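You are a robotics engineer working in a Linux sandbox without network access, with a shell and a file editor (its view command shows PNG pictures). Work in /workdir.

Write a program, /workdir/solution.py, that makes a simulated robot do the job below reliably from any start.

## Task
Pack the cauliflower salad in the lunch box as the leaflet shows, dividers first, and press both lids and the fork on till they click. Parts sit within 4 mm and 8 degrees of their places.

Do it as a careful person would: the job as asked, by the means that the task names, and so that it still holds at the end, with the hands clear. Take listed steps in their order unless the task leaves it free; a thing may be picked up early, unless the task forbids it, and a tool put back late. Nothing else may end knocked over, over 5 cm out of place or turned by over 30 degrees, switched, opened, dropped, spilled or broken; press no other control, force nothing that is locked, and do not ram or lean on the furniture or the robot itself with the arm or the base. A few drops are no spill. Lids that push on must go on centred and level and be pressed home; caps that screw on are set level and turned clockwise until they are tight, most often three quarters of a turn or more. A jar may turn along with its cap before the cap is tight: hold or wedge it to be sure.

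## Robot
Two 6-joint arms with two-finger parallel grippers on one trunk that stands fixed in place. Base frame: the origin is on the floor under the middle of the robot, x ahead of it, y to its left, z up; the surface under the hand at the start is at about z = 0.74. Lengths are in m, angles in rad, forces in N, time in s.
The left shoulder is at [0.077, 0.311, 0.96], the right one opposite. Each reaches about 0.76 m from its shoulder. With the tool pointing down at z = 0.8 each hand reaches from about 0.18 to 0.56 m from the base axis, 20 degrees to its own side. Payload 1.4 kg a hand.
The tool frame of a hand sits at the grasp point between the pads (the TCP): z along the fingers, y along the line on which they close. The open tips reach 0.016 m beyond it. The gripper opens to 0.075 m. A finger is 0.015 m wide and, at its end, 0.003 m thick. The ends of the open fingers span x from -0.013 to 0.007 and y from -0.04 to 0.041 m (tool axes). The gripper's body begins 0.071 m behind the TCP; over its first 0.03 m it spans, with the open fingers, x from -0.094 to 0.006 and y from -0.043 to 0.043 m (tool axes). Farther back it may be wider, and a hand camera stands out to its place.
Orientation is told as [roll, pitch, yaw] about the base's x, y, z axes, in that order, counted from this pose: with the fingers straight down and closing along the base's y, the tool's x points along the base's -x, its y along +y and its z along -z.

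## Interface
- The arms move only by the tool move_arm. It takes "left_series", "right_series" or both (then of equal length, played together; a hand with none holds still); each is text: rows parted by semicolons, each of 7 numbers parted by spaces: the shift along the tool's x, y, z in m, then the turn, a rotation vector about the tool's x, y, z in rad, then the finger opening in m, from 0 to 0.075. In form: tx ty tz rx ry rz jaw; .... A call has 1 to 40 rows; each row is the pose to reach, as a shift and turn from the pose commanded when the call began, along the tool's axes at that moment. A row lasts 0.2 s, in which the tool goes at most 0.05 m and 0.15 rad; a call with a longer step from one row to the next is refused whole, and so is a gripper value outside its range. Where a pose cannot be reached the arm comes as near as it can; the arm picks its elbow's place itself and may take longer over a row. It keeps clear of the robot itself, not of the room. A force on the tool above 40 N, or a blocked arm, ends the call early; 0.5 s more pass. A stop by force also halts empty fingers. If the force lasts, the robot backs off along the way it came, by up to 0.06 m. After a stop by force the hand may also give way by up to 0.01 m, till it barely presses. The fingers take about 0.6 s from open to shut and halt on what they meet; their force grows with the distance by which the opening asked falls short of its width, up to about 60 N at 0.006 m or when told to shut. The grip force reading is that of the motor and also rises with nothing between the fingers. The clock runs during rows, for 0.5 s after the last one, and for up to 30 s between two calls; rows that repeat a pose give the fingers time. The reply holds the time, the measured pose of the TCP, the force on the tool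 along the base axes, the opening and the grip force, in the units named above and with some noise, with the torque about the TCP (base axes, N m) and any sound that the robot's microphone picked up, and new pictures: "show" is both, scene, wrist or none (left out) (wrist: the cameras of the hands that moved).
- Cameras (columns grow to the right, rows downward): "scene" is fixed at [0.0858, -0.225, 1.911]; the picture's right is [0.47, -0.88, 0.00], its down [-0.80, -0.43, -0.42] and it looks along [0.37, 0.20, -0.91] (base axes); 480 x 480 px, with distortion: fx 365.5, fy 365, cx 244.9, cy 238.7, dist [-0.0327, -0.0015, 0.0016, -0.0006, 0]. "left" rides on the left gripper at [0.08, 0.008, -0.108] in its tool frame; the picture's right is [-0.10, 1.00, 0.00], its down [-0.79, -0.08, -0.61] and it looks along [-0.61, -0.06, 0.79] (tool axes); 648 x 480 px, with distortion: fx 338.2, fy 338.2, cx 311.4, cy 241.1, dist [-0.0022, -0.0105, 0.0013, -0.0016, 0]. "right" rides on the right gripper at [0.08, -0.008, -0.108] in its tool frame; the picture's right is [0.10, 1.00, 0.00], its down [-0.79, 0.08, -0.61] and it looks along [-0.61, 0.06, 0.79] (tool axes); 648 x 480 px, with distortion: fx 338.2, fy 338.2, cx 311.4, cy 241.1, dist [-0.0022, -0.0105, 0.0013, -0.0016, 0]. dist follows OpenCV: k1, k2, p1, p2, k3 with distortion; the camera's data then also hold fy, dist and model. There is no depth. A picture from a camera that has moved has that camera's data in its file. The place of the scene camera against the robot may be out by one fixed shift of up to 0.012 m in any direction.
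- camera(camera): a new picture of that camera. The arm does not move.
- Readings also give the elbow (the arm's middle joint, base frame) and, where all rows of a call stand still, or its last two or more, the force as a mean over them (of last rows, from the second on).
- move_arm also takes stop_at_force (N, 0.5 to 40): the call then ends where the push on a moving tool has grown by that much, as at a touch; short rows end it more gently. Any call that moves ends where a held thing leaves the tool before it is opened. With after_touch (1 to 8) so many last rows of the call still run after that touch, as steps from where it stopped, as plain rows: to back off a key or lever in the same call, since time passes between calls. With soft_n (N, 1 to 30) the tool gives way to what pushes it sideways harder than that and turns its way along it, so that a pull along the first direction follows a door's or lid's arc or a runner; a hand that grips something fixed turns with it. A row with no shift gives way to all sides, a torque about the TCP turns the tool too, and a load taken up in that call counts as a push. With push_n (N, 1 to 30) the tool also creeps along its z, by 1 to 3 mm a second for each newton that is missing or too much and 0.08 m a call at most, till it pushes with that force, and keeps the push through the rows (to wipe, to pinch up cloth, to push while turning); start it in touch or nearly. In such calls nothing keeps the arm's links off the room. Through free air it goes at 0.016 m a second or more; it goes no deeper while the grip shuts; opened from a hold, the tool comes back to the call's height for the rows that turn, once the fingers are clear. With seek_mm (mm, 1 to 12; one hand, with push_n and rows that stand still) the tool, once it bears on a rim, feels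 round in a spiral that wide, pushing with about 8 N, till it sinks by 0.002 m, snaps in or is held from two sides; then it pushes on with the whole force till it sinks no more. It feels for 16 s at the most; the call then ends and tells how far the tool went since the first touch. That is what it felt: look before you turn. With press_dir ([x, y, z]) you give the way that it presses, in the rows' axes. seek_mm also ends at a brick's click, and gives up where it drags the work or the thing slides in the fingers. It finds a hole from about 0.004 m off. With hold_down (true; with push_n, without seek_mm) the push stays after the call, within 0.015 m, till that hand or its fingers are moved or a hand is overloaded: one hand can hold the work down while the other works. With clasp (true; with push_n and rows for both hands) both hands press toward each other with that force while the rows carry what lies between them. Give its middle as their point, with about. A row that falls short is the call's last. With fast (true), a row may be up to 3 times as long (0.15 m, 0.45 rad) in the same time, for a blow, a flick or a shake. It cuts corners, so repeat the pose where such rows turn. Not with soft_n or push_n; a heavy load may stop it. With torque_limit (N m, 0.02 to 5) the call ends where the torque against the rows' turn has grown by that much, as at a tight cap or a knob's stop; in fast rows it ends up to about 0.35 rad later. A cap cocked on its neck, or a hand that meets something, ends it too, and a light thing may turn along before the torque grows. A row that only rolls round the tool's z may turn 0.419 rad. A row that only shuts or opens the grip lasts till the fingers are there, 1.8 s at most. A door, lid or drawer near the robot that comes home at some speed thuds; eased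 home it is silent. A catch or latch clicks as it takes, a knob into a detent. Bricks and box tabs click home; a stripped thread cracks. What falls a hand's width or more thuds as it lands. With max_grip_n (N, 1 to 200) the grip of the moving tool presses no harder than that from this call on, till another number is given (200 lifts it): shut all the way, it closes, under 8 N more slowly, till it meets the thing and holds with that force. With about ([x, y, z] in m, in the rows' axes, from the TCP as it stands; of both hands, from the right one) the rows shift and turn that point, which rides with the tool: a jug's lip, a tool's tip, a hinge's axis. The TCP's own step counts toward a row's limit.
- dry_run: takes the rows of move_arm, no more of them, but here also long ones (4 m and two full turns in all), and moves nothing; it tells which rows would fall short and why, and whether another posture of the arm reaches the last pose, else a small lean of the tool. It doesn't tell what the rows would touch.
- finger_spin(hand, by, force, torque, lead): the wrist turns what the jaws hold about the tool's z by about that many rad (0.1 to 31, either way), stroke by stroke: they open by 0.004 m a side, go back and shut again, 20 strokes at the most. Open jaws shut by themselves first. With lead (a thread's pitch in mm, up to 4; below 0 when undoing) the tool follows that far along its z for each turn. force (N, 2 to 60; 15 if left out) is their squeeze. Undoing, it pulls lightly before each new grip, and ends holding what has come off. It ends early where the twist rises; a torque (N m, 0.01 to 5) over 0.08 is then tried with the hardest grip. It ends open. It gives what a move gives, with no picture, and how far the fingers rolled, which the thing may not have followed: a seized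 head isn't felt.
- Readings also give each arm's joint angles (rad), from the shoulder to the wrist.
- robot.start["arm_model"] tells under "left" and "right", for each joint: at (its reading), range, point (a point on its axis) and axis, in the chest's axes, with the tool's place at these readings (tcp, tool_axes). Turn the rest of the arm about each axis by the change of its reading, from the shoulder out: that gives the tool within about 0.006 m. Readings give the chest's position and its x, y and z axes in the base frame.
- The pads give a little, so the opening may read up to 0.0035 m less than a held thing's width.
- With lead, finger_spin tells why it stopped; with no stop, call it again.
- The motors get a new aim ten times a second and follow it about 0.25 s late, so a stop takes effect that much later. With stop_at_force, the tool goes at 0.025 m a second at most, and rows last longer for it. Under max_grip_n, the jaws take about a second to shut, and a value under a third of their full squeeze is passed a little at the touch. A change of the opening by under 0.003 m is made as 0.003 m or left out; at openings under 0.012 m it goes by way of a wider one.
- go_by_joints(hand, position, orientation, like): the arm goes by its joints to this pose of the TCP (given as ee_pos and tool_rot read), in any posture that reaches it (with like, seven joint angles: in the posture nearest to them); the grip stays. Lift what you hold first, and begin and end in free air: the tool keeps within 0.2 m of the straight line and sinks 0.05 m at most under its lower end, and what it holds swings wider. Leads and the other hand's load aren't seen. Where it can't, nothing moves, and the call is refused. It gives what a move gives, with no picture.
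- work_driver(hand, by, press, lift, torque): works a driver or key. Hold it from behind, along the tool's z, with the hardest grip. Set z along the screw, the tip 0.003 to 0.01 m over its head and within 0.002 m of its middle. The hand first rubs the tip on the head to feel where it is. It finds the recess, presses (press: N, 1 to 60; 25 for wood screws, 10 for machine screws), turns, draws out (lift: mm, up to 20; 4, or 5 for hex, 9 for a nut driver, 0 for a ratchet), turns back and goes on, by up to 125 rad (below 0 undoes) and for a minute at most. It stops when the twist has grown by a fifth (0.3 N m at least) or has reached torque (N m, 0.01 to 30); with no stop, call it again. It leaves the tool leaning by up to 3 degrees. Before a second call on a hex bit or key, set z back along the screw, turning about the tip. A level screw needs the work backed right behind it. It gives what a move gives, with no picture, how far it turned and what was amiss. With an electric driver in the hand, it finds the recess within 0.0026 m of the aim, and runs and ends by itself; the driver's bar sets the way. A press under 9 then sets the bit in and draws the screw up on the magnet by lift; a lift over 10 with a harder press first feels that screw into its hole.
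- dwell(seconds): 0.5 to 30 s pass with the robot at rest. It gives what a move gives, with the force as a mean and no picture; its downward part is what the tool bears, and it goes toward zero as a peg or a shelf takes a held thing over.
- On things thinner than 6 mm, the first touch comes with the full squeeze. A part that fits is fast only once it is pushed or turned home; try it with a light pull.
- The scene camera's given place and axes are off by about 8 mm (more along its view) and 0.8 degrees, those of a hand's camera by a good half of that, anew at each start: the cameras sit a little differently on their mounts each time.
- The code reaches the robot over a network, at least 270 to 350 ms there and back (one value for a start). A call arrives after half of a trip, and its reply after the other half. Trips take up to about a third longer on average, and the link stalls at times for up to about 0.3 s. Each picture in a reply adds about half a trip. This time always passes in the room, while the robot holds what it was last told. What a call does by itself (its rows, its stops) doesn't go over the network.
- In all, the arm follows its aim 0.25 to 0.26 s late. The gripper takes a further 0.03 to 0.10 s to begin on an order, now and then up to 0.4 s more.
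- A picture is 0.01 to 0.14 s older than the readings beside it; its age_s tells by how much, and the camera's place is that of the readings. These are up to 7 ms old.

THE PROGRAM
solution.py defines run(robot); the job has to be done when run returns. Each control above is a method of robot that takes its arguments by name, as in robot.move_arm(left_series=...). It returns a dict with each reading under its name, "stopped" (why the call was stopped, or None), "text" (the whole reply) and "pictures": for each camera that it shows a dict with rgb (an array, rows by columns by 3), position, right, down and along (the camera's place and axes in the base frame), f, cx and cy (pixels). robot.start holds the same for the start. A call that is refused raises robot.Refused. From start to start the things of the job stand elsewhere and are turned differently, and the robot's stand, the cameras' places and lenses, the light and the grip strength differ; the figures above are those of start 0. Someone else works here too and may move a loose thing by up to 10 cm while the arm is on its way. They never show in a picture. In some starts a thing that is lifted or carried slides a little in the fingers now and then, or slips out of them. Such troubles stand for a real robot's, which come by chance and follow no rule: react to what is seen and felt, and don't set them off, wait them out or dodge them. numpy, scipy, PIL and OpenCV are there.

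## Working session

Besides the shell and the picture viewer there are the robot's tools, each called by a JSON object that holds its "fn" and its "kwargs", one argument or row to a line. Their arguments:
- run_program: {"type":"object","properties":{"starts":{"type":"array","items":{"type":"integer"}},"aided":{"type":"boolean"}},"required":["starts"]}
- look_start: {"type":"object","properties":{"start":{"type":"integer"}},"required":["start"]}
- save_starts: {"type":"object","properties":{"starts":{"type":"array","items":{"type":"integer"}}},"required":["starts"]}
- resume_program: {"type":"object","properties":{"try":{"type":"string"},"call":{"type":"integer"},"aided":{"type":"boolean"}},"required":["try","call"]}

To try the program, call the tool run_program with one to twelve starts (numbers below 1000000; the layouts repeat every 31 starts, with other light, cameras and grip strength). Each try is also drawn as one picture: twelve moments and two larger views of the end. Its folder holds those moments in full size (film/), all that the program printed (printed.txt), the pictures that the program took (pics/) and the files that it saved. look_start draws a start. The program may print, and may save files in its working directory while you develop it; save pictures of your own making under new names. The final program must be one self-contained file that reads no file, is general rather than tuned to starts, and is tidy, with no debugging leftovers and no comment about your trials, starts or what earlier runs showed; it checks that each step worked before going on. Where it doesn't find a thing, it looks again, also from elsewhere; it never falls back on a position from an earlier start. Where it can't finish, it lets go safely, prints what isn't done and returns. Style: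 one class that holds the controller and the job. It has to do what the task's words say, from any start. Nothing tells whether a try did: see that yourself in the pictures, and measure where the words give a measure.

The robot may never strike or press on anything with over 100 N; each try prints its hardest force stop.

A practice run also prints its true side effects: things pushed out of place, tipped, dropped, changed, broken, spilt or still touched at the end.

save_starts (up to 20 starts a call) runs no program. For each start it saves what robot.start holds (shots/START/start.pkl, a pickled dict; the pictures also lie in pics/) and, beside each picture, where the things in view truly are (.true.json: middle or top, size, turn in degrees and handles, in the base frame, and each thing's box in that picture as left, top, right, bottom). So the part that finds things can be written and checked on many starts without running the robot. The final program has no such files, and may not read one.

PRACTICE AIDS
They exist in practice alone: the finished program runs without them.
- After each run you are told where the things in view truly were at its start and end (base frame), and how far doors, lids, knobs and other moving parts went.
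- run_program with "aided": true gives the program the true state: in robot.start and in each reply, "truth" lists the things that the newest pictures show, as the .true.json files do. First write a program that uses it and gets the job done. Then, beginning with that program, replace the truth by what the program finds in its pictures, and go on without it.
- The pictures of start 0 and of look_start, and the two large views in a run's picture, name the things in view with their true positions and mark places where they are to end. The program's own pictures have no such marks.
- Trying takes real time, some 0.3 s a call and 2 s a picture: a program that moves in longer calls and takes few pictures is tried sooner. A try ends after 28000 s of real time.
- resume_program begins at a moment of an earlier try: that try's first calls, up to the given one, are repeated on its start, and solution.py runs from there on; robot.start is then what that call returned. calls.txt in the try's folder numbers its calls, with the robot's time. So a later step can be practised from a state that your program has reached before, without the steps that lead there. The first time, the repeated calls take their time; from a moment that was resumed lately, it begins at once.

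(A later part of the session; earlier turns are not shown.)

```bash
cd /workdir; cat dev/src/d_ctrl.py
```

```text
class Packer:
    """Drives the two arms and does the job."""

    def __init__(self, robot):
        self.robot = robot
        self.arms = [self.new_arm(side, robot.start) for side in ("left", "right")]
        self.left, self.right = self.arms
        self.box = None
        self.board = None
        self.room = ROBOT_BODY
        self.things = []
        self.refuted = []
        self.sightings = []
        self.clicked = False

    # ------------------------------------------------------------------------------ moving

    @staticmethod
    def new_arm(side, reply):
        q, picture = read_joints(side, reply), reply["pictures"][side]
        axes = Rotation.from_matrix(np.c_[picture["right"], picture["down"], picture["along"]]).as_matrix()
        return Record(side=side, q=q, aim=q.copy(), lag=FRICTION_LAG.copy(), jaw=OPEN, width=OPEN, force=np.zeros(3),
                      mount=inverse(forward(side, q)) @ frame(axes, picture["position"]),
                      errors=USUAL_ERRORS.copy(), tips=None, greys=[], parked=False, held=None, grip=None, slipped=False)

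    def other(self, arm):
        return self.left if arm is self.right else self.right

    @staticmethod
    def tool(arm):
        return true_tool(arm.side, arm.errors, arm.q)

    @staticmethod
    def joints(arm, tools):
        """The joint readings at which the tool truly has these poses."""
        q = backward(arm.side, inverse(stand_error(arm.side, arm.errors)) @ tools)
        return q - joint_errors(arm.errors, q - arm.errors[:6])

    def reach(self, arm, tools):
        """How far each pose keeps the joints from their limits; negative where it is out of reach."""
        q = self.joints(arm, tools)
        room = np.minimum(q + FRICTION_LAG[0] - JOINT_LOW, JOINT_HIGH - q - FRICTION_LAG[1])
        return np.nan_to_num(room.min(-1), nan=-1.0) - 0.02

    def play(self, arm, aims, jaws, **options):
        """Sends commanded joint angles as rows and takes in the reply. Tells why it stopped, if it did."""
        rows, last = [], arm.aim
        for aim, jaw in zip(aims, np.broadcast_to(jaws, len(aims))):
            step = offset(forward(arm.side, aim), forward(arm.side, last))
            count = int(max(length(step[:3]) / 0.045, length(step[3:]) / 0.135)) + 1
            rows += [(last + (aim - last) * k / count, jaw) for k in range(1, count + 1)]
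            last = aim
        for first in range(0, len(rows), 40):
            batch = rows[first:first + 40]
            steps = inverse(forward(arm.side, arm.aim)) @ forward(arm.side, np.array([aim for aim, _ in batch]))
            numbers = np.c_[offset(steps, np.eye(4)), [jaw for _, jaw in batch]]
            series = "; ".join(" ".join(f"{n:.6f}" for n in row) for row in numbers)
            reply = self.robot.move_arm(**{arm.side + "_series": series}, **options)
            arm.aim, arm.jaw = batch[-1]
            self.take_in(arm, reply)
            if reply["stopped"] or "out of reach" in reply["text"]:
                self.hold_still(arm)
                return reply["stopped"] or "out of reach"
        return None

    def hold_still(self, arm):
        """After a call that fell short, makes the arm's present pose, or one a little higher, the commanded one."""
        for back in (0, 0.02, 0.06):
            arm.aim = np.clip(arm.motor - (0, back, 0, 0, 0, 0), JOINT_LOW + 0.01 + back, JOINT_HIGH - 0.01 - back)
            pose = forward(arm.side, arm.aim)
            heading, lean, roll = angles_of(pose).tolist()
            try:
                self.robot.go_by_joints(hand=arm.side, position=pose[:3, 3].tolist(), orientation=[roll, -lean, heading])
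                break
            except self.robot.Refused:
                arm.aim = arm.motor
        self.take_in(arm, self.robot.dwell(seconds=0.5))

    def take_in(self, arm, reply):
        arm.motor = read_joints(arm.side, reply)
        arm.q = np.clip(arm.q, arm.motor - BACKLASH, arm.motor + BACKLASH)
        arm.width = reply[arm.side + "_gripper_width"]
        arm.force = np.array(reply.get(arm.side + "_mean force", reply[arm.side + "_ft_force"]))
        self.clicked |= any(row.startswith("heard") and ("click" in row or "snap" in row) for row in reply["text"].split("\n"))
        if arm.held:
            pose = arm.held.pose = self.tool(arm) @ inverse(arm.grip)
            if arm.width < 0.4 * arm.held.kind.width:
                arm.held.pose = level(*pose[:2, 3], min(pose[2, 3], TABLE + BOX_SIZE[2] * self.in_box(pose[:3, 3])), yaw_of(pose))
                arm.held.sure, arm.held, arm.slipped = False, None, True

    def follow(self, arm, goals, **options):
        """Moves through joint angles, leading each joint by the lag that its friction causes."""
        aims, anchor, way, run = [], arm.q, np.zeros(6), np.zeros(6)
        lead = np.clip(arm.aim - arm.q, *(0.8 * arm.lag))
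        for goal in goals:
            step = np.where(np.abs(goal - anchor) > 0.0006, goal - anchor, 0)
            run = np.where(step * way < 0, 0, run) + step
            way = np.where(step == 0, way, np.sign(step))
            wanted = np.where(way == 0, lead, np.where(way > 0, arm.lag[1], arm.lag[0]))
            if not aims and np.abs(wanted - lead).max() > 0.01:
                aims.append(anchor + 0.1 * lead + 0.9 * wanted)
            lead, anchor = wanted, anchor + step
            aims.append(anchor + lead)
        stopped = self.play(arm, aims + aims[-1:] * 2, arm.jaw, **options)
        if not stopped:
            arm.q = np.where(np.abs(run) > 0.015, arm.motor - way * BACKLASH, arm.q)
        return stopped

    def drive(self, arm, path, **options):
        return self.follow(arm, self.joints(arm, path), **options)

    def fine_step(self, arm, goal, lever):
        """The best change of the joints toward a pose. A joint sticks and slips in a very small
        step, so each one either stays or makes a fair step, and the others make up for it."""
        full = np.nan_to_num(self.joints(arm, goal) - arm.q) * (self.reach(arm, goal) > -0.1)
        rows = jacobian(arm.side, arm.q + full / 2) * np.array([1, 1, 0.6, lever, lever, lever])[:, None]
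        best, best_cost = np.zeros(6), length(rows @ full)
        for moving in grid(*[(0, 1)] * 6)[1:].astype(bool):
            step = np.zeros(6)
            step[moving] = np.linalg.lstsq(rows[:, moving], rows @ full, rcond=None)[0]
            scatter = np.where(np.abs(step) < 0.015, 0.003, 0.0015) * moving
            cost = np.hypot(length(rows @ (full - step)), np.linalg.norm(rows * scatter))
            if cost < best_cost and np.abs(step[moving]).min() > 0.004:
                best, best_cost = step, cost
        return best

    def creep(self, arm, goal, lever=0.07, free=True, **options):
        """A short, exact move at a steady pace; lever weighs turns against shifts. In free air it
        also learns the joints' lags. Tells whether anything was left to do; after a slip nothing is."""
        step = self.fine_step(arm, goal, lever)
        if arm.slipped or not step.any():
            return False
        count = int(np.abs(step).max() / 0.014) + 1
        stopped = self.follow(arm, arm.q + step * np.arange(1, count + 1)[:, None] / count, **options)
        if free and not stopped:
            for joint in np.nonzero(step)[0]:
                way, gain = int(step[joint] > 0), 0.6 if abs(step[joint]) > 0.015 else 0.25
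                arm.lag[way, joint] += gain * np.clip(arm.aim[joint] - arm.q[joint] - arm.lag[way, joint], -0.01, 0.01)
        return True

    def settle(self, arm, goal, lever=0.07, free=True):
        """Creeps till the tool is as near to the pose as it gets. Tells whether it moved at all."""
        steps = 0
        while steps < 4 and self.creep(arm, goal, lever, free):
            steps += 1
        return steps > 0

    def set_jaw(self, arm, jaw, **options):
        self.play(arm, [arm.aim] * 3, np.clip(jaw, 0, OPEN), **options)

    # ------------------------------------------------------------------------------ keeping clear

    def solids(self, skip, shape):
        return [block for thing in self.things if thing is not skip for block in carried(thing.pose, getattr(thing.kind, shape))]

    def obstacles(self, skip=None):
        return self.room + (carried(self.box, BOX_WALLS + BOX_RIBS) if self.box is not None else []) + self.solids(skip, "bodies")

    def screens(self, skip=None):
        return self.room + carried(self.box, BOX_WALLS + BOX_RIBS + BOX_SOCKETS) + self.solids(skip, "screens")

    @staticmethod
    def clearance(arm, tools, points, blocks, most=0.05):
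        """For each tool pose the least distance of the wrist and of these points of the hand from
        the table and the solids. What is far from the fingers is less surely placed."""
        motor = wrist_motor(arm.side, tools)
        world = np.concatenate([apply(tools, points), motor], -2)
        doubt = np.r_[0.004 * ramp(-points[:, 2], 0.03, 0.06), np.full(motor.shape[-2], 0.007)]
        least = np.minimum(world[..., 2] - TABLE, nearest(world, blocks, most + 0.007))
        return np.minimum((least - doubt).min(-1), most)

    def route(self, arm, goal, margin):
        """Tool poses to the goal that keep the hand and its load clear, by way of two corners if need be."""
        start = self.tool(arm)
        points = hand_points(max(arm.width, 0.02))
        if arm.held:
            points = np.vstack([points, apply(inverse(arm.grip), arm.held.kind.edges)])
        blocks = self.obstacles(arm.held)
        ends = np.array([start, goal])
        spare = self.clearance(arm, ends, points, blocks) - 0.002
        step, turn = (0.02, 0.07) if arm.held else (0.03, 0.09)
        detours = [[]]
        for back, rise in sorted(grid([0, 0.04, 0.08, 0.13, 0.2], [0, 0.03, 0.07]), key=length)[1:]:
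            top, front = max(start[2, 3], goal[2, 3]) + rise, max(start[0, 3], goal[0, 3]) - back
            corners = [frame(end[:3, :3], (min(end[0, 3], front), end[1, 3], top)) for end in (start, goal)]
            detours += [corners, corners[:1], corners[1:]]
        best, best_room = None, -np.inf
        for corners in detours:
            stops = [start] + corners + [goal]
            path = np.vstack([line(a, b, step, turn) for a, b in zip(stops, stops[1:])])
            if self.reach(arm, path).min() < -0.015 or np.abs(np.diff(self.joints(arm, path), axis=0)).max(initial=0) > 0.35:
                continue
            room = self.clearance(arm, path, points, blocks, margin + 0.005)
            need = np.minimum(margin, (spare + 0.15 * length(path[:, None, :3, 3] - ends[:, :3, 3])).min(1))
            if (room >= need).all():
                return path
            if (room >= np.minimum(need, need / 2)).all() and (room - need).min() > best_room:
                best, best_room = path, (room - need).min()
        return best

    def travel(self, arm, goal, margin=0.015):
        """Goes to a pose through free air, with the other arm out of the way. Tells whether it got there."""
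        self.park(self.other(arm))
        path, arm.parked, arm.slipped = self.route(arm, goal, margin), False, False
        return path is not None and not self.drive(arm, path)

    def park(self, arm):
        """Takes the arm back to its side; a load stays level."""
        sign = 1 if arm is self.left else -1
        for _ in range(3):
            if not arm.parked:
                lean, roll = angles_of(self.tool(arm))[1:] if arm.held else (0.25, 0.0)
                path = self.route(arm, frame(attitude(sign * 0.5, lean, roll), (0.31, sign * 0.46, 0.98)), 0.03)
                if path is None:
                    self.rise(arm, 0.03)
                else:
                    arm.parked = not self.drive(arm, path)

    @staticmethod
    def above(arm, tool, height):
        """Poses at these heights over a pose of the tool. Empty fingers first slide in their own plane,
        past what is between them."""
        across = tool[:3, 1]
        slant = np.zeros(3) if arm.held else across * (1, 1, 0) * across[2] / (across[2] ** 2 - 1)
        return frame(pos=np.multiply.outer(height, UP) + np.multiply.outer(np.minimum(height, 0.025), slant)) @ tool

    def rise(self, arm, height=HOVER):
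        start = self.tool(arm)
        path = self.above(arm, start, line(start, raised(start, height), step=0.008)[:, 2, 3] - start[2, 3])
        path = path[np.logical_and.accumulate(self.reach(arm, path) > -0.02)]
        return len(path) > 0 and not self.drive(arm, path)

    # ------------------------------------------------------------------------------ looking

    def look(self, arm):
        """A picture from the arm's camera, with its colours balanced on the gripper's grey."""
        picture = self.robot.camera(camera=arm.side)["pictures"][arm.side]
        view = Record(arm=arm, q=arm.q, pose=self.camera_pose(arm, arm.errors, arm.q), colours={},
                      image=picture["rgb"].astype(np.float32), centre=np.array([picture["cx"], picture["cy"]]),
                      focal=np.array([picture["f"], picture.get("fy", picture["f"])]),
                      dist=np.array(picture.get("dist", np.zeros(5))))
        gripper = gripper_mask(view, true_mount(arm.mount, arm.errors), arm.width)
        view.gripper = np.float32(cv2.dilate(gripper, disc(10 if arm.tips is None else 2)))
        if len(arm.greys) < 20:
            arm.greys.append(grey_of(view.image[cv2.erode(gripper, disc(20)) > 0]))
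        gain = GRIPPER_GREY / np.mean(arm.greys, 0)
        view.ceiling = 255 * gain.min()
        view.image = np.float32(np.minimum(view.image * gain, view.ceiling))
        return view

    @staticmethod
    def camera_pose(arm, errors, q):
        return true_tool(arm.side, errors, q) @ true_mount(arm.mount, errors)

    def viewpoints(self, arm, target, ranges, margin, rolls=(0.0,), depression=0.33):
        """Free tool poses from which the target shows in the part of the picture that the gripper leaves free."""
        bearing = np.arctan2(*(target - SHOULDER[arm.side])[1::-1])
        heading, lean, roll, far = grid(bearing + np.arange(-1.2, 1.21, 0.2), np.arange(-0.15, 0.8, 0.15), rolls, ranges).T
        mount = true_mount(arm.mount, arm.errors)
        aim = mount[:3, 3] + far[:, None] * (mount[:3, :3] @ unit(np.array([0, -depression, 1])))
        rot = attitude(heading, lean, roll)
        tools = frame(rot, target - np.einsum("nij,nj->ni", rot, aim))
        tools = tools[self.reach(arm, tools) > 0.03]
        return tools[self.clearance(arm, tools, hand_points(OPEN), self.obstacles(), margin + 0.01) > margin]

    def look_at(self, arm, target, far, lean, turn, margin=0.02):
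        """Takes a picture of a place from about that far, with about that lean and turn of the hand."""
        tools = self.viewpoints(arm, target, far * np.array([1, 1.15, 1.35]), margin)
        heading = turn + 0.7 * np.arctan2(*(target - SHOULDER[arm.side])[1::-1])
        cost = [length((angles_of(tool)[:2] - (heading, lean)) * (0.5, 1))
                + 4 * abs(length((tool @ arm.mount)[:3, 3] - target) - far) for tool in tools]
        for index in np.argsort(cost)[:6]:
            if self.travel(arm, tools[index], margin):
                return self.look(arm)
        return None

    # ------------------------------------------------------------------------------ calibration

    def find_box(self, view):
        """The box by this view alone. At first sight its rings have to show which way round it stands."""
        best = None
        for guess in box_guesses(view):
            for turn in (0, np.pi) if self.box is None else (np.pi * (self.box[0, 0] < 0),):
                found = self.fit_box(view, guess @ level(0, 0, 0, turn))
                rings = fit([view], found.pose, BOX_RINGS, [1e-4] * 6, (3,))
                if found.seen > 0.4 and found.share > (best.share if best else 0.75):
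                    best = found if self.box is not None or rings.share > 0.7 and rings.visible > 12 else best
            if best and best.share > 0.87:
                break
        return best

    @staticmethod
    def fit_box(view, guess):
        spread = [0.02] * 3 + [0.07] * 3
        rough = fit([view], guess, [BOX_SHELL], spread, (60, 40, 25, 12, 6)).pose
        return fit([view], rough, [BOX_SHELL] + BOX_RINGS, spread, (5, 3, 3))

    def add_sighting(self, view, found):
        """Keeps where a camera saw the box, weighted by the fit and by the play of the joints. One
        that disagrees with the others shows that the box was moved, or else is thrown away."""
        play = jacobian(view.arm.side, view.q, found.pose[:3, 3]) * 0.0014
        weight = np.linalg.cholesky(np.linalg.inv(2 * np.linalg.inv(found.information) + play @ play.T)).T
        stay = self.sightings[-1].stay if self.sightings else 0
        sighting = Record(view=view, box=inverse(view.pose) @ found.pose, weight=weight, stay=stay, guess=found.pose)
        before = [arm.errors for arm in self.arms], self.box
        self.sightings.append(sighting)
        for _ in range(2):
            if self.solve_errors() < 6:
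                return True
            (self.left.errors, self.right.errors), self.box = before
            sighting.stay += 1
        self.sightings.pop()
        return False

    def solve_errors(self):
        """Finds the arms' errors that agree with all sightings of the box, which may have been moved
        between stays, and with the fingertips' places in the pictures. Tells the last misfit."""
        size = len(USUAL_ERRORS)
        firsts = {sighting.stay: sighting.guess for sighting in self.sightings}

        def misfits(x):
            out, stays = [], x[2 * size:].reshape(-1, 3)
            boxes = frame(about(2, stays[:, 2]), np.c_[stays[:, :2], np.full(len(stays), TABLE)])
            for arm, errors in zip(self.arms, x[:2 * size].reshape(2, -1)):
                own = [s for s in self.sightings if s.view.arm is arm]
                out.append((errors - USUAL_ERRORS) / ERROR_SPREAD)
                if own:
                    seen = self.camera_pose(arm, errors, np.array([s.view.q for s in own])) @ np.array([s.box for s in own])
                    gaps = offset(seen, boxes[[s.stay for s in own]])
                    for sighting, gap in zip(own, gaps):
                        sighting.misfit = sighting.weight @ gap
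                        out.append(sighting.misfit)
                if arm.tips is not None:
                    tips = (FINGERTIP + (0, OPEN / 2, 0)) * np.array([[1, -1, 1], [1, 1, 1]])
                    pixels = lens(own[0].view, apply(inverse(true_mount(arm.mount, errors)), tips))
                    out.append((pixels - arm.tips).ravel() / 0.4)
            return np.concatenate(out)

        start = np.r_[self.left.errors, self.right.errors, np.ravel([(*p[:2, 3], yaw_of(p)) for p in firsts.values()])]
        result = least_squares(misfits, start, loss="soft_l1", f_scale=3, x_scale=0.01, ftol=1e-4, max_nfev=25)
        self.left.errors, self.right.errors = result.x[:2 * size].reshape(2, -1)
        self.box = level(*result.x[-3:-1], TABLE, result.x[-1])
        for sighting in self.sightings:
            sighting.view.pose = self.camera_pose(sighting.view.arm, sighting.view.arm.errors, sighting.view.q)
        return np.abs(self.sightings[-1].misfit).max()

    def calibrate(self, arm, count=12):
        """Looks at the box from postures that differ as much as they can."""
        visited, views = [], []
        for _ in range(count + 6):
            margin = 0.06 if len(views) < 2 else 0.03
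            tools = self.viewpoints(arm, self.box[:3, 3] + 0.025 * UP, (0.23, 0.27, 0.32), margin, (-0.45, -0.2, 0, 0.2, 0.45))
            q = self.joints(arm, tools)
            spread = length(q[:, None] - np.array(visited)).min(1) if views else -length(q - np.median(q, 0))
            if visited and not views:
                spread[length(q[:, None] - np.array(visited)).min(1) < 0.3] = -np.inf
            visited.append(q[spread.argmax()])
            if not self.travel(arm, tools[spread.argmax()], margin):
                continue
            view = self.look(arm)
            found = self.fit_box(view, self.box)
            if found.share < 0.75 or found.seen < 0.4:
                found = self.find_box(view)
            if found and self.add_sighting(view, found):
                views.append(view)
            if len(views) == count:
                break
        arm.tips = fingertip_pixels(views)
        self.solve_errors()

    def locate_box(self):
        """First sight of the box, and a cautious guess at the leaflet behind it."""
        for y, lean in grid((-0.06, 0.06, -0.2), (0.3, 0.5, 0.12)):
            self.travel(self.right, frame(attitude(0.2, lean), (0.37, y, 1.0)))
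            found = self.find_box(self.look(self.right))
            if found:
                x, y = found.pose[:2, 3]
                self.box = level(x, y, TABLE, yaw_of(found.pose))
                self.room = ROBOT_BODY + [solid(frame(about(1, 0.15), (x + 0.15, y, TABLE)), (0.1, 2.0, 0.6)),
                                          solid(shift(x, y, TABLE), (1.0, 2.0, 0.05))]
                return
        raise RuntimeError("the lunch box was not found")
```

```bash
cd /workdir; cat dev/src/f_plan.py
```

```text
    # ------------------------------------------------------------------------------ planning

    def seat(self, kind, index):
        """The pose that a thing is to have in the end. The pot's lid goes where the pot stands."""
        pose = self.box @ kind.places[index]
        if kind is POT_LID:
            pose[:2, 3] = apply(self.of_kind(POT)[0].pose, POT.height * UP[None])[0, :2]
        return pose

    def appraise(self, arm, tools, jaw, blocks):
        """What it costs to work at each tool pose with this opening; infinite where it cannot be done."""
        room = np.minimum(self.reach(arm, tools), self.reach(arm, raised(tools, HOVER)))
        cost, ok = np.full(room.shape, np.inf), room > 0
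        free = np.concatenate([self.clearance(arm, batch, hand_points(jaw), blocks, 0.007)
                               for batch in np.array_split(tools[ok], 1 + ok.sum() // 1000)])
        slant = np.arccos(np.clip(-tools[ok][:, 2, 2], -1, 1))
        cost[ok] = (np.where(free > -0.001, ((0.007 - free) / 0.004) ** 2, np.inf) + ramp(room[ok], 0.2, 0)
                    + 1.5 * np.maximum(slant - 0.35, 0) + 4 * ramp(slant, 0.55, 0.95) * self.in_box(tools[ok][:, :3, 3]))
        return cost

    def cheapest(self, arm, thing, pose, grips, give=NO_SLACK, shove=NO_SLACK):
        """For each grip the least cost of having a thing at a pose, and the shove, turn and slack that give it."""
        turns = frame(about(2, np.array(thing.kind.turns)))
        variants = (shove.poses[:, None, None] @ turns[:, None] @ give.poses).reshape(-1, 4, 4)
        extra = (shove.cost[:, None] + np.tile(give.cost, len(turns))).reshape(-1, 1)
        blocks = thickened(self.obstacles(thing), apply(pose, UP[None] * thing.kind.height / 2)[0])
        cost = self.appraise(arm, (pose @ variants)[:, None] @ grips, thing.kind.width + 0.004, blocks) + extra
        return cost.min(0), variants[cost.argmin(0)]

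    def leeway(self, thing, index):
        """How the fingers may shove a thing that is hemmed in by the box toward its place."""
        way = unit((self.seat(thing.kind, index)[:3, 3] - middle_of(thing)) * (1, 1, 0)) @ thing.pose[:3, :3]
        shoves = np.array(thing.kind.shoves if self.in_box(middle_of(thing)) else [0.0])
        return Record(poses=frame(pos=np.outer(shoves, way)), cost=500 * shoves)

    def spots(self, thing, count=8):
        """Free and level places on the table for a thing, first those that both arms reach best."""
        low, high = self.board[:2, 3] + TABLE_LOW + 0.015, self.board[:2, 3] + TABLE_HIGH - 0.015
        yaws = np.arange(4) * np.pi / 2 if len(thing.kind.turns) <= 2 else [0]
        x, y, yaw = grid(np.arange(low[0], high[0], 0.02), np.arange(-0.4, 0.4, 0.02), yaws).T
        poses = frame(about(2, yaw), np.c_[x, y, 0 * x + TABLE + 0.01])
        points = apply(poses, thing.kind.edges * (1, 1, 0))
        height, step = self.ground(points)
        blocks = [block for block in self.obstacles(thing) if block.half[2] > BOARD.half[2] or block.half[0] < 0.1]
        room = nearest(points, blocks + [solid(self.box, BOX_SIZE)], 0.05).min(1)
        usable = ((points[..., :2] > low) & (points[..., :2] < high)).all((1, 2)) & (room > 0.012)
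        usable &= (np.ptp(height, axis=1) == 0) & (step.min(1) > 0.006)
        poses[:, 2, 3] = height[:, 0]
        rank = np.max([length(poses[:, :3, 3] - shoulder) for shoulder in SHOULDER.values()], 0) - 2 * room
        chosen = []
        for i in np.nonzero(usable)[0][np.argsort(rank[usable])]:
            if len(chosen) < count * len(yaws) and all(np.hypot(x[i] - x[j], y[i] - y[j]) > 0.05 or yaw[i] != yaw[j] for j in chosen):
                chosen.append(i)
        return poses[chosen]

    def plan(self, thing, index):
        """The cheapest first leg toward a place in the box: straight there, or to a spot on the table
        from which either hand takes the thing anew. None if there is no way."""
        grips, own = thing.kind.holds.poses, thing.kind.holds.cost
        takes = [self.cheapest(arm, thing, thing.pose, grips, shove=self.leeway(thing, index)) for arm in self.arms]
        leaves = [self.cheapest(arm, thing, self.seat(thing.kind, index), grips, thing.kind.slack)[0] for arm in self.arms]

        def legs(spot, ends, rest):
            for arm, (take, turns), end in zip(self.arms, takes, ends):
                i = np.argmin(own + take + end)
                yield Record(arm=arm, hold=grips[i], turn=turns[i], spot=spot, cost=own[i] + take[i] + end[i] + rest)

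        best = min(legs(None, leaves, 0), key=lambda leg: leg.cost)
        least = RELAY + min((own + take).min() for take, _ in takes) + min((own + leave).min() for leave in leaves)
        for spot in self.spots(thing) if thing.kind is not DIVIDER else ():
            if best.cost > least + 0.1:
                there = [self.cheapest(arm, thing, spot, grips, thing.kind.table_slack)[0] for arm in self.arms]
                rest = RELAY + min((own + self.cheapest(arm, thing, spot, grips)[0] + leave).min()
                                   for arm, leave in zip(self.arms, leaves))
                best = min(best, *legs(spot, there, rest), key=lambda leg: leg.cost)
        return best if np.isfinite(best.cost) else None

    def opening(self, arm, thing, tool, width):
        """The opening that leaves the fingers as clear of the thing as of all else."""
        jaws, blocks = np.minimum(width + np.arange(0.004, 0.025, 0.001), OPEN), thickened(self.obstacles(thing), tool[:3, 3])
        room = [min((jaw - width) / 2, self.clearance(arm, tool[None], hand_points(jaw), blocks)[0]) for jaw in jaws]
        return jaws[np.argmax(room)]

    # ------------------------------------------------------------------------------ taking and leaving

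    def line_up(self, arm, goal, entry, lever):
        """Sinks to the entry height over a pose of the tool."""
        for height in (0.058, 0.035):
            if height > entry + 0.005:
                self.creep(arm, self.above(arm, goal, height), lever)
        self.settle(arm, self.above(arm, goal, entry), lever)

    def lower(self, arm, goal, heights, lever):
        """Sinks through these heights over a pose unless it is held up. Tells how far above the pose the tool ends."""
        for stage in self.above(arm, goal, heights):
            self.creep(arm, stage, lever, free=False)
            if length(offset(self.tool(arm), stage)[:3]) > 0.0025:
                self.creep(arm, stage, lever, free=False)
            if self.tool(arm)[2, 3] > stage[2, 3] + 0.006:
                break
        return self.tool(arm)[2, 3] - goal[2, 3]

    def pick(self, thing, leg):
        """Takes a thing up as planned. Tells whether it is in the hand."""
        arm, kind = leg.arm, thing.kind
        planned = thing.pose @ leg.turn @ leg.hold
        if not self.travel(arm, self.above(arm, planned, HOVER)):
            return False
        view = self.look(arm)
        if self.in_box(middle_of(thing)):
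            self.follow_box(view)
        thing.sure = self.confirm(thing, [view])
        goal = thing.pose @ leg.turn @ leg.hold
        if not thing.sure or length(offset(goal, planned)[:3]) > 0.012 or self.reach(arm, goal) < -0.015:
            return False
        jaw = self.opening(arm, thing, goal, kind.width)
        self.set_jaw(arm, jaw)
        self.line_up(arm, goal, 0.02, 0.04)
        down = self.lower(arm, goal, (0.01, 0), 0.04) < 0.005
        if down:
            self.set_jaw(arm, 0, max_grip_n=kind.squeeze)
        if not down or abs(arm.width - kind.width) > 0.006:
            self.set_jaw(arm, jaw)
            self.rise(arm)
            thing.sure = False
            return False
        # The fingers centre the thing between them and turn it square to them.
        meant, thing.pose = inverse(leg.hold), thing.pose @ leg.turn
        arm.held, arm.grip = thing, inverse(moved(meant, offset(inverse(self.tool(arm)) @ thing.pose, meant) * (1, 0, 1, 0, 1, 0)))
        if kind is DIVIDER and not self.in_box(middle_of(thing)):
            self.room = self.room + carried(thing.pose, [RACK])
        self.rise(arm)
        return arm.held is not None

    def check_grip(self, arm, view):
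        """Corrects where the held thing sits in the fingers."""
        thing, tool = arm.held, self.tool(arm)
        found = self.match(thing.kind, tool @ inverse(arm.grip), [view], [0.003, 0.0007, 0.003, 0.005, 0.03, 0.005],
                           (20, 12, 6, 4), (), hand=tool)
        self.last_grip = found
        if found.score > 0.25:
            arm.grip = inverse(found.pose) @ tool
        thing.pose = tool @ inverse(arm.grip)

    def sight_seat(self, arm, view):
        """Corrects where the held thing has to go by this view. Tells whether the view shows it."""
        shown = self.follow_box(view)
        if shown and arm.held.kind is POT_LID:
            self.confirm(self.of_kind(POT)[0], [view], 0.02)
        return shown

    def put(self, arm, spot, index):
        """Sets the held thing down on a spot, or else at its place. Tells whether it did."""
        thing, kind, doubt = arm.held, arm.held.kind, True
        for _ in range(4):
            target = self.seat(kind, index) if spot is None else spot
            cost, (variant,) = self.cheapest(arm, thing, target, arm.grip[None], kind.slack if spot is None else kind.table_slack)
            planned = target @ variant @ arm.grip
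            if not np.isfinite(cost[0]) or not self.travel(arm, raised(planned, HOVER)) or not arm.held:
                return False
            view = self.look(arm)
            self.check_grip(arm, view)
            if spot is None:
                if not self.sight_seat(arm, view) and doubt:
                    doubt = False
                    self.recover_box(self.other(arm))
                    if not arm.held:
                        return False
                    continue
                target = self.seat(kind, index)
            if length(offset(target @ variant @ arm.grip, planned) * (1, 1, 1, 0.1, 0.1, 0.1)) < 0.012:
                return self.set_down(arm, target, variant, index if spot is None else None)
        return False

    def aim_over(self, arm, index, variant, lever, recheck):
        """Lines the held thing up over its place by sight."""
        thing, kind = arm.held, arm.held.kind
        for _ in range(3):
            view = self.look(arm)
            if recheck:
                self.check_grip(arm, view)
            seen, wanted = self.sight_seat(arm, view), raised(self.seat(kind, index) @ variant, kind.descent[0])
            miss = length((apply(thing.pose, kind.edges) - apply(wanted, kind.edges))[:, :2]).mean()
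            if miss < 0.001 or not self.settle(arm, wanted @ arm.grip, lever) or not seen or not arm.held:
                break

    def set_down(self, arm, target, variant, index):
        """Lowers the held thing and lets it go. If it is held up over its place, it is lifted and offered anew."""
        thing, kind = arm.held, arm.held.kind
        lever = length(apply(inverse(arm.grip), kind.edges)).max()
        for tries, nudge in enumerate(kind.nudges if index is not None else [(0, 0)]):
            pose = shift(*nudge, 0 if index is None else kind.rest) @ variant
            if tries:
                self.creep(arm, raised(self.tool(arm), kind.descent[0] + 0.003 - short), lever, free=False)
            else:
                self.line_up(arm, target @ pose @ arm.grip, kind.descent[0], lever)
            if arm.held and index is not None:
                self.aim_over(arm, index, pose, lever, tries > 0 or kind is DIVIDER)
                target = self.seat(kind, index)
            goal = target @ pose @ arm.grip
            short = self.lower(arm, goal, kind.descent[1:], lever) if arm.held else 1
            if index is not None and not self.clicked and short < 0.011 and (short > 0.003 or kind.slack is not NO_SLACK):
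                self.settle(arm, goal, lever, free=False)
                short = self.tool(arm)[2, 3] - goal[2, 3]
            if not arm.held:
                break
            if short < 0.005 or self.clicked:
                self.release(arm)
                thing.pose = target @ level(0, 0, 0, yaw_of(variant))
                return True
        self.rise(arm, goal[2, 3] + HOVER - self.tool(arm)[2, 3])
        return False

    def release(self, arm):
        """Opens the fingers, wider if the thing is tilted and needs room to right itself, and lifts them."""
        thing, tool, arm.held = arm.held, self.tool(arm), None
        swing = 1.5 * thing.kind.height * abs(thing.pose[:2, 2] @ tool[:2, 1])
        self.set_jaw(arm, self.opening(arm, thing, tool, max(arm.width + 0.001, thing.kind.width - 0.001) + swing))
        self.rise(arm)

    def set_aside(self, arm):
        """Leaves the held thing on a free spot of the table."""
        thing = arm.held
        for spot in self.spots(thing, 20):
            if not arm.held or self.put(arm, spot, None):
                break
        thing.sure = False

    def let_go(self, arm):
        """Frees the hand: on a free spot if there is one, else on whatever is below it."""
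        self.set_aside(arm)
        if arm.held:
            start = self.tool(arm)
            path = line(start, raised(start, TABLE - arm.held.pose[2, 3]), step=0.005)
            self.drive(arm, path[np.logical_and.accumulate(self.reach(arm, path) > -0.02)], stop_at_force=12)
        if arm.held:
            self.release(arm)

    def side_strokes(self, thing, index):
        """Paths on which the backs of the shut fingers push a thing toward its place, and their cost."""
        way, gap = thing.kind.pushes[:, :3, 1], (self.seat(thing.kind, index) - thing.pose)[:3, 3] * (1, 1, 0)
        along = way @ gap
        side, miss = np.sign(along), length(gap - along[:, None] * way)
        stops = np.array([-0.004 * side, 0.4 * along, along, -0.001 * side]) - side * (thing.kind.width / 2 + 0.005)
        return (frame(pos=thing.pose[:3, 3] + stops[..., None] * way) @ thing.kind.pushes,
                np.where(miss < 0.0025, 1000 * miss, np.inf))

    def top_strokes(self, thing, _):
        """Paths on which a fingertip on top of a thing draws it away from the wall, and their cost."""
        way = 0.028 * self.box[:3, 0] * np.sign((self.box - thing.pose)[:3, 3] @ self.box[:3, 0])
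        free = nearest((middle_of(thing) + way)[None], self.obstacles(thing), 0.02)[0] > 0.015
        return frame(pos=thing.pose[:3, 3] + np.array([[0 * way], [way]])) @ thing.kind.pushes, 0 if free else np.inf

    def slide(self, thing, index, strokes):
        """Slides a thing over the box's floor on the best of these strokes. Tells whether there was one."""
        paths, extra = strokes(thing, index)
        blocks = thickened(self.obstacles(thing), middle_of(thing))
        costs = [2 * self.appraise(arm, paths, 0, blocks).max(0) + extra for arm in self.arms]
        side, best = np.unravel_index(np.argmin(costs), np.shape(costs))
        arm = self.arms[side]
        if not np.isfinite(costs[side][best]) or not self.travel(arm, raised(paths[0, best], HOVER)):
            return False
        self.set_jaw(arm, 0)
        view = self.look(arm)
        if self.follow_box(view) and self.confirm(thing, [view]):
            start, *stops = strokes(thing, index)[0][:, best]
            self.line_up(arm, start, 0.02, 0.04)
            if self.lower(arm, start, (0.01, 0), 0.04) < 0.018:
                for stop in stops:
                    self.creep(arm, stop, 0.04, free=False)
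                thing.pose = frame(pos=(self.tool(arm) - start)[:3, 3] * (1, 1, 0)) @ thing.pose
            self.rise(arm)
        thing.sure, thing.tries = False, thing.tries + 1
        return True

    def press(self, thing):
        """Presses on a thing with the fingertips, harder and harder, till it clicks."""
        jaw, point = thing.kind.press
        heading, lean = grid(ROUND if len(thing.kind.turns) > 2 else (0, np.pi), np.arange(-0.2, 0.7, 0.05)).T
        tips = np.c_[np.where(lean > 0, 0.007, -0.005), 0 * lean, 0.016 + 0 * lean]
        holds = frame(attitude(heading, lean), point) @ frame(pos=-tips)
        costs = []
        for arm in self.arms:
            tools = thing.pose @ holds
            room = np.minimum(self.reach(arm, tools), self.reach(arm, raised(tools, HOVER)))
            free = self.clearance(arm, tools, hand_points(jaw), self.obstacles(thing), 0.01)
            costs.append(np.where((room > 0.05) & (free > 0), ramp(room, 0.4, 0) + np.abs(lean - 0.1) - 50 * free, np.inf))
        side, best = np.unravel_index(np.argmin(costs), np.shape(costs))
        arm = self.arms[side]
        if not np.isfinite(costs[side][best]) or not self.travel(arm, raised(thing.pose @ holds[best], HOVER)):
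            return
        self.set_jaw(arm, jaw)
        view = self.look(arm)
        self.follow_box(view)
        if not self.confirm(thing, [view], 0.03):
            return
        goal = raised(level(*thing.pose[:3, 3], yaw_of(thing.pose)) @ holds[best], -0.002)
        self.line_up(arm, goal, 0.012, 0.03)
        self.lower(arm, goal, (0,), 0.03)
        tip = apply(forward(arm.side, arm.q), tips[best][None])[0]
        rest, per_newton = arm.aim, -jacobian(arm.side, arm.q, tip)[2] / JOINT_STIFFNESS
        for force in range(4, 40, 3):
            stopped = self.play(arm, [rest + force * per_newton] * 3, jaw)
            self.last_force = force
            if stopped or self.clicked or arm.force[2] > 33:
                break
        if not stopped:
            self.play(arm, [rest + force * per_newton / 2, rest, rest], jaw)
        self.rise(arm)
```

```bash
cd /workdir; cat dev/src/g_job.py; cat dev/src/e_find.py
```

```text
    # ------------------------------------------------------------------------------ the job

    def misplacement(self, thing, index):
        """How far a thing is from a place, as a share of the 4 mm and 8 degrees that are allowed.
        A divider is judged by its ends, which have to be between the ribs."""
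        kind = thing.kind
        gap = inverse(self.seat(kind, index)) @ thing.pose
        turn = 0 if len(kind.turns) > 2 else np.abs((yaw_of(gap) - np.array(kind.turns) + np.pi) % (2 * np.pi) - np.pi).min()
        x, y, z = apply(gap, UP[None] * kind.height / 2)[0]
        away = abs(y) + turn * PLATE_BODY.half[0] if kind is DIVIDER else np.hypot(x, y)
        return max(away / 0.004, (z - kind.height / 2) / 0.005, np.hypot(tilt_of(gap), turn) / np.radians(8))

    def next_move(self, kind):
        """The thing to be packed next and the number of its place. What lies amiss in the box comes
        first, and places at the walls come before those in the middle."""
        own = self.of_kind(kind)
        free = [i for i in range(len(kind.places)) if i not in [thing.place for thing in own]]
        loose = [thing for thing in own if thing.place is None]
        moves = [(thing, i) for thing in loose if self.in_box(middle_of(thing)) for i in free]
        if moves:
            return min(moves, key=lambda move: (kind.places[move[1]][0, 3] == 0,
                                                length(self.seat(kind, move[1])[:3, 3] - middle_of(move[0]))))
        return min(loose, key=lambda thing: thing.tries + length(middle_of(thing) - self.box[:3, 3])), free[0]

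    def advance(self, thing, index):
        """Carries a thing one leg toward its place, and checks how it has come to rest."""
        kind, boxed = thing.kind, self.in_box(middle_of(thing))
        amiss = self.misplacement(thing, index)
        if not kind.press and amiss < self.allowance(thing):
            thing.place, thing.fast = index, kind is DIVIDER
            return
        slides = kind.pushes is not None and boxed and tilt_of(thing.pose) < 0.06 and thing.tries < 6
        if slides and amiss < 4 and self.slide(thing, index, self.side_strokes):
            return
        leg, self.clicked = self.plan(thing, index), False
        if slides and leg is None and self.slide(thing, index, self.top_strokes):
            return
        picked = leg is not None and self.pick(thing, leg)
        thing.tries += bool(boxed or not picked)
        if not picked:
            return
        arm = leg.arm
        if not (self.put(arm, leg.spot, index) or arm.held and self.put(arm, leg.spot, index)):
            thing.tries += 1
            if arm.held:
                self.let_go(arm)
        elif leg.spot is not None:
            thing.sure = self.confirm(thing, [self.look(arm)])
        elif kind.press:
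            thing.place = index
            if not self.clicked and (kind is not FORK or self.inspect([thing])):
                self.press(thing)
            thing.fast = self.clicked
            if not thing.fast:
                thing.place, thing.sure = None, False
        else:
            view, thing.place = self.look(arm), index
            if not (self.follow_box(view) and self.confirm(thing, [view]) and self.misplacement(thing, index) < 0.6):
                self.inspect([thing])
            thing.fast = kind is DIVIDER and thing.place is not None
        if thing.fast:
            thing.pose = self.seat(kind, index)

    @staticmethod
    def allowance(thing):
        """The misplacement that passes. It leaves room for errors of measurement, less after each try."""
        return min(0.72 + 0.08 * thing.tries, 1.05)

    def inspect(self, things):
        """Measures packed things from three sides; those that are amiss count as loose again."""
        views = self.look_around(np.mean([middle_of(thing) for thing in things], 0))
        for thing in things:
            thing.sure = self.confirm(thing, views, 0.03)
            if not thing.sure or self.misplacement(thing, thing.place) > self.allowance(thing):
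                thing.place = None
        return all(thing.place is not None for thing in things)

    def pack(self, kind):
        for _ in range(6 * len(kind.places) + 8):
            own = self.of_kind(kind)
            doubtful = [thing for thing in self.things if not thing.sure and (thing.kind is kind or self.in_box(middle_of(thing)))]
            if self.missing(kind):
                self.survey()
                if self.missing(kind):
                    raise RuntimeError(f"a {kind.name} was not found")
            elif doubtful:
                self.study(doubtful[0])
            elif any(thing.place is None for thing in own):
                self.advance(*self.next_move(kind))
            elif kind.slack is NO_SLACK or self.inspect(own):
                return
        raise RuntimeError(f"a {kind.name} is not in its place")

    def prepare(self):
        self.locate_box()
        for arm in (self.right, self.left):
            self.calibrate(arm)
        self.sightings = []
        self.survey()

    def review(self):
        """Measures the loose food once more before the lid shuts it in, and repacks what has shifted."""
        for kind in (FLORET, CUCUMBER):
            for thing in self.of_kind(kind):
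                thing.tries = max(thing.tries, 3)
            self.pack(kind)

    def work(self):
        try:
            self.prepare()
            for kind in STEPS:
                if kind is BOX_LID:
                    self.review()
                self.pack(kind)
        except (RuntimeError, ValueError, self.robot.Refused) as trouble:
            print("Stopped:", trouble)
        for arm in self.arms:
            if arm.held:
                self.let_go(arm)
            self.park(arm)
        undone = [kind.name for kind in STEPS if sum(thing.place is not None for thing in self.of_kind(kind)) < len(kind.places)]
        print("Not done: " + ", ".join(undone) if undone else "The lunch box is packed and shut, with the fork on it.")

    # ------------------------------------------------------------------------------ finding the things

    def find_board(self, views):
        """Finds the cutting board, and by it the table's edges, the leaflet and the wall."""
        x, y = self.box[:2, 3]
        for guess in patches(views, BOARD_FACE, (x - 0.02, y + 0.24), (x + 0.15, y + 0.45), 2):
            found = fit(views, guess, [BOARD_TOP], [0.02, 0.02, 0.002, 0.003, 0.003, 0.02], (40, 25, 12, 6, 4))
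            if found.share > 0.5:
                self.board = level(*found.pose[:2, 3], TABLE, yaw_of(found.pose))
                self.room = ROBOT_BODY + carried(self.board, [BOARD, LEAFLET, WALL])
                return True
        return False

    def ground(self, points):
        """The height of what is under points, and their distance from the step at the board's edge."""
        step = distance(points * (1, 1, 0), solid(shift(z=-1 - TABLE) @ self.board, (*2 * BOARD.half[:2], 2)))
        return TABLE + np.where(step < 0, 2 * BOARD.half[2], BOX_FLOOR * self.in_box(points)), np.abs(step)

    def in_box(self, points, margin=0.0):
        return (np.abs((points - self.box[:3, 3]) @ self.box[:3, :2]) < np.array(BOX_SIZE[:2]) / 2 + margin).all(-1)

    def covered(self):
        """Whether the lid lies loose on the box and hides it."""
        return any(not lid.fast and self.in_box(lid.pose[:3, 3], 0.05) and not any(lid is arm.held for arm in self.arms)
                   for lid in self.of_kind(BOX_LID))

    @staticmethod
    def match(kind, guess, views, spread, widths, screens, spots=1, hand=None):
        """Fits a thing to the views and scores the fit by its outline and by the colours of so many
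        spots. For a thing in the hand, the spread is given in the axes of that tool pose."""
        parts, axes = (kind.parts, np.eye(3)) if hand is None else (kind.held_parts, hand[:3, :3])
        found = fit(views[:4], guess, parts, spread, widths, screens, axes)
        fills = [filling(views, found.pose, area, screens) for area in kind.inside[:spots]]
        found.fills = fills
        found.score = found.share * float(ramp(found.seen, 0.1, 0.3)) * np.prod(fills)
        found.sure = found.score > 0.5 and min(fills) > 0.85 and tilt_of(found.pose) < 0.06
        return found

    def examine(self, kind, guess, views, screens, lift=0.0):
        """Fits a thing near a rough pose, in each of the ways in which it may lie there, on the ground or
        on something that lifts it."""
        middle = apply(guess, UP[None] * kind.height / 2)[0]
        views = sorted([view for view in views if in_view(view, middle + UP * kind.height / 2)],
                       key=lambda view: length(view.pose[:3, 3] - middle))
        floor, step = self.ground(middle)
        upright = level(*middle[:2], guess[2, 3] if lift else floor + (0.005 if kind is DIVIDER else 0), yaw_of(guess))
        firm, loose = (0.002, 0.003, 1.0), (0.005, 0.15, 0.94)      # spread in height and tilt, and credit
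        tries = [(upright @ level(0, 0, 0, turn), *(loose if lift else firm)) for turn in ((0, np.pi) if kind is FORK else (0,))]
        if tilt_of(guess) > 0.06 or guess[2, 3] > upright[2, 3] + 0.004:
            tries.append((guess, *loose))
        at_edge = len(kind.turns) > 2 and step < 0.03
        if at_edge:
            outward = np.round(np.arctan2(*(middle - self.board[:3, 3])[1::-1]) / (np.pi / 2)) * np.pi / 2
            tries += [(level(*middle[:2], 2 * (TABLE + BOARD.half[2]) - floor), *firm),
                      (level(*middle[:2], TABLE + 0.006, outward) @ frame(about(1, 0.25)), 0.005, 0.2, 0.94)]
        plain = len(tries)
        if kind.tipped:
            tilt, height = kind.tipped
            tries += [(raised(upright, height) @ frame(about(2, turn) @ about(1, tilt)) @ shift(z=-0.6 * kind.height),
                       0.003 + lift / 10, 0.15, 0.9) for turn in ROUND[::3]]
        finds = []
        spots = 1 if kind is CUCUMBER and self.in_box(middle) else len(kind.inside)     # its skin is too dark there
        for pose, rise, tilt, credit in tries:
            spread = [0.01, 0.01, rise, tilt, tilt, max(1e-3 if len(kind.turns) > 2 else 0.1, tilt * (tilt > 0.1))]
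            widths = (40, 25, 16, 10, 7, 6) if kind is BOX_LID and credit < 1 else (16, 10, 7, 6)
            found = self.match(kind, pose, views, spread, widths, screens, spots)
            support = self.ground(apply(found.pose, ring(0.008, 0)))[0].max()
            found.score *= 0.6 if at_edge and credit == 1 and abs(found.pose[2, 3] - support) > 0.005 else credit
            finds.append(found)
            if found.score > 0.88 or len(finds) == plain + 1 and max(each.score for each in finds) < 0.1:
                break
        self.last_finds = finds
        return max(finds, key=lambda found: found.score)

    def detect(self, views, middle, extent, least):
        """Adds the missing things that the views show around a point. By the box they may lie on top of something."""
        low = np.maximum(middle[:2] - extent, self.board[:2, 3] + TABLE_LOW)
        high = np.minimum(middle[:2] + extent, self.board[:2, 3] + TABLE_HIGH)
        self.admit(self.candidates(views, low, high, 0.0), least)
        low, high = np.maximum(low, self.box[:2, 3] - (0.13, 0.17)), np.minimum(high, self.box[:2, 3] + (0.13, 0.17))
        self.admit([found for lift in (0.016, 0.032, 0.048, 0.064) for found in self.candidates(views, low, high, lift)], 0.45)

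    def candidates(self, views, low, high, lift):
        """Fits of the missing kinds of things within these bounds. Those that have misled before count less."""
        screens, finds = self.screens(), []
        for kind in filter(self.missing, STEPS) if (high - low > 0.01).all() else ():
            for guess in patches(views, kind.face, low, high, len(kind.places) + 5, lift):
                if distance(guess[:3, 3] + 0.02 * UP, carried(self.board, [LEAFLET])[0]) > 0.01:
                    found = self.examine(kind, guess, views, screens, lift)
                    found.kind = kind
                    found.score *= 0.6 ** sum(other is kind and length(place - found.pose[:3, 3]) < 0.03
                                              for other, place in self.refuted)
                    finds.append(found)
        self.all_finds = finds
        return finds

    def admit(self, finds, least):
        """Takes the best of the fits for things, unless they lie within something else."""
        for found in sorted(finds, key=lambda found: (found.kind is not BOX_LID, -found.score)):
            kind, foot = found.kind, found.pose[:3, 3]
            thing = Record(kind=kind, pose=found.pose, sure=found.sure, place=None, fast=False, doubted=False, tries=0)
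            clash = (any(length(middle_of(thing) - middle_of(other)) < 0.025 for other in self.things)
                     or kind is DIVIDER and nearest(foot[None], self.solids(None, "bodies"), 0.01)[0] < 0
                     or kind is BOX_LID and self.in_box(foot, 0.06) and foot[2] < TABLE + 0.015)
            if found.score > least and not clash and self.missing(kind):
                self.things.append(thing)

    def of_kind(self, kind):
        return [thing for thing in self.things if thing.kind is kind]

    def missing(self, kind):
        return len(kind.places) - len(self.of_kind(kind))

    def survey(self):
        """Looks over the whole table, from other sides too as long as something is missing."""
        for turn, lean, ahead in ((0, 0.1, 0), (0.6, 0.25, 0.04), (-0.6, 0.0, -0.03)):
            views = []
            for arm, targets in ((self.left, ((-0.12, 0.1), (0.1, 0.2), (0.1, 0.44), (-0.1, 0.48), (-0.1, 0.27))),
                                 (self.right, ((0.06, -0.35), (-0.11, -0.3), (-0.13, -0.05), (0.02, -0.03)))):
                for x, y in targets:
                    views.append(self.look_at(arm, self.box[:3, 3] + (x + ahead, y, 0), 0.28, lean, turn))
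            views = [view for view in views if view]
            if self.board is not None or self.find_board(views):
                self.things = [thing for thing in self.things if thing.place is not None]
                self.detect(views, self.box[:3, 3], 1.0, 0.3)
                if not any(self.missing(kind) for kind in STEPS):
                    return
        if self.board is None:
            raise RuntimeError("the cutting board was not found")

    def follow_box(self, view):
        """Takes the box to be where this view shows it, with all that is in it. Tells whether it is shown."""
        if self.covered():
            return False
        guess = level(*self.box[:2, 3], TABLE, yaw_of(self.box))
        lid = next((thing for thing in self.of_kind(BOX_LID) if thing.fast), None)
        if view.arm.held and view.arm.held.kind is BOX_LID:
            view = cleared(view)
        slots = [FILLED_SLOTS[thing.place] for thing in self.of_kind(DIVIDER) if thing.fast]
        found = fit([view], guess, SHUT_BOX if lid else [BOX_SHELL] + BOX_RINGS + slots,
                    [0.003, 0.003, 0.001, 0.003, 0.003, 0.01], (14, 8, 4, 3), self.solids(lid, "screens"))
        self.last_box = found
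        if found.share < 0.4 or found.visible < 24:
            return False
        self.move_box(found.pose)
        return True

    def move_box(self, pose):
        for thing in self.things:
            if self.in_box(middle_of(thing)) and not any(thing is arm.held for arm in self.arms):
                thing.pose = pose @ inverse(self.box) @ thing.pose
        self.box = pose

    def recover_box(self, arm):
        """Finds the box anew from farther off."""
        for turn, lean in ((0, 0.1), (0.5, 0.3), (-0.5, 0.0)):
            view = self.look_at(arm, self.box[:3, 3], 0.3, lean, turn)
            found = view and not self.follow_box(view) and self.find_box(view)
            if found:
                self.move_box(level(*found.pose[:2, 3], TABLE, yaw_of(found.pose)))
            if view and self.follow_box(view):
                return
        raise RuntimeError("the lunch box was lost from sight")

    def confirm(self, thing, views, tilt=0.003):
        """Corrects the pose of a thing by views that should show it. Tells whether they do."""
        tilt = max(tilt, 0.05 * (tilt_of(thing.pose) > 0.06))
        spread = [0.006, 0.006, 0.0015 + 0.01 * tilt, tilt, tilt, 1e-3 if len(thing.kind.turns) > 2 else 0.05]
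        found = self.match(thing.kind, thing.pose, views, spread, (20, 12, 6, 4), self.screens(thing))
        self.last_confirm = found
        if found.score > 0.25:
            thing.pose = found.pose
        return found.score > 0.25

    def look_around(self, point):
        """Close views of a place from three sides. In the box they are steep, and lined up on the box."""
        arm = min(self.arms, key=lambda arm: length(point - SHOULDER[arm.side]))
        boxed, views = self.in_box(point) and not self.covered(), []
        for turn, lean in ((-0.7, 0.1), (0.0, -0.1), (0.7, 0.1)) if boxed else ((-0.9, 0.6), (0.0, 0.1), (0.9, 0.6)):
            view = self.look_at(arm, point, 0.21, lean, turn)
            if view and (not boxed or self.follow_box(view)):
                view.box = self.box
                views.append(view)
        for view in views:
            view.pose = self.box @ inverse(view.box) @ view.pose
        if boxed and not views:
            self.recover_box(arm)
        return views

    def study(self, thing):
        """Looks closely at a thing that was not seen well; if it is gone, around there and then over the whole table."""
        views = self.look_around(middle_of(thing))
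        found = self.examine(thing.kind, thing.pose, views, self.screens(thing))
        if found.score > 0.3:
            thing.pose, thing.sure = found.pose, True
            return
        self.things = [other for other in self.things if other is not thing]
        if thing.doubted:
            self.refuted.append((thing.kind, thing.pose[:3, 3]))
        self.detect(views, middle_of(thing), 0.11, 0.5)
        if self.missing(thing.kind):
            self.survey()
        for other in self.of_kind(thing.kind):
            if length(middle_of(other) - middle_of(thing)) < 0.01:
                other.sure = other.doubted = True
```

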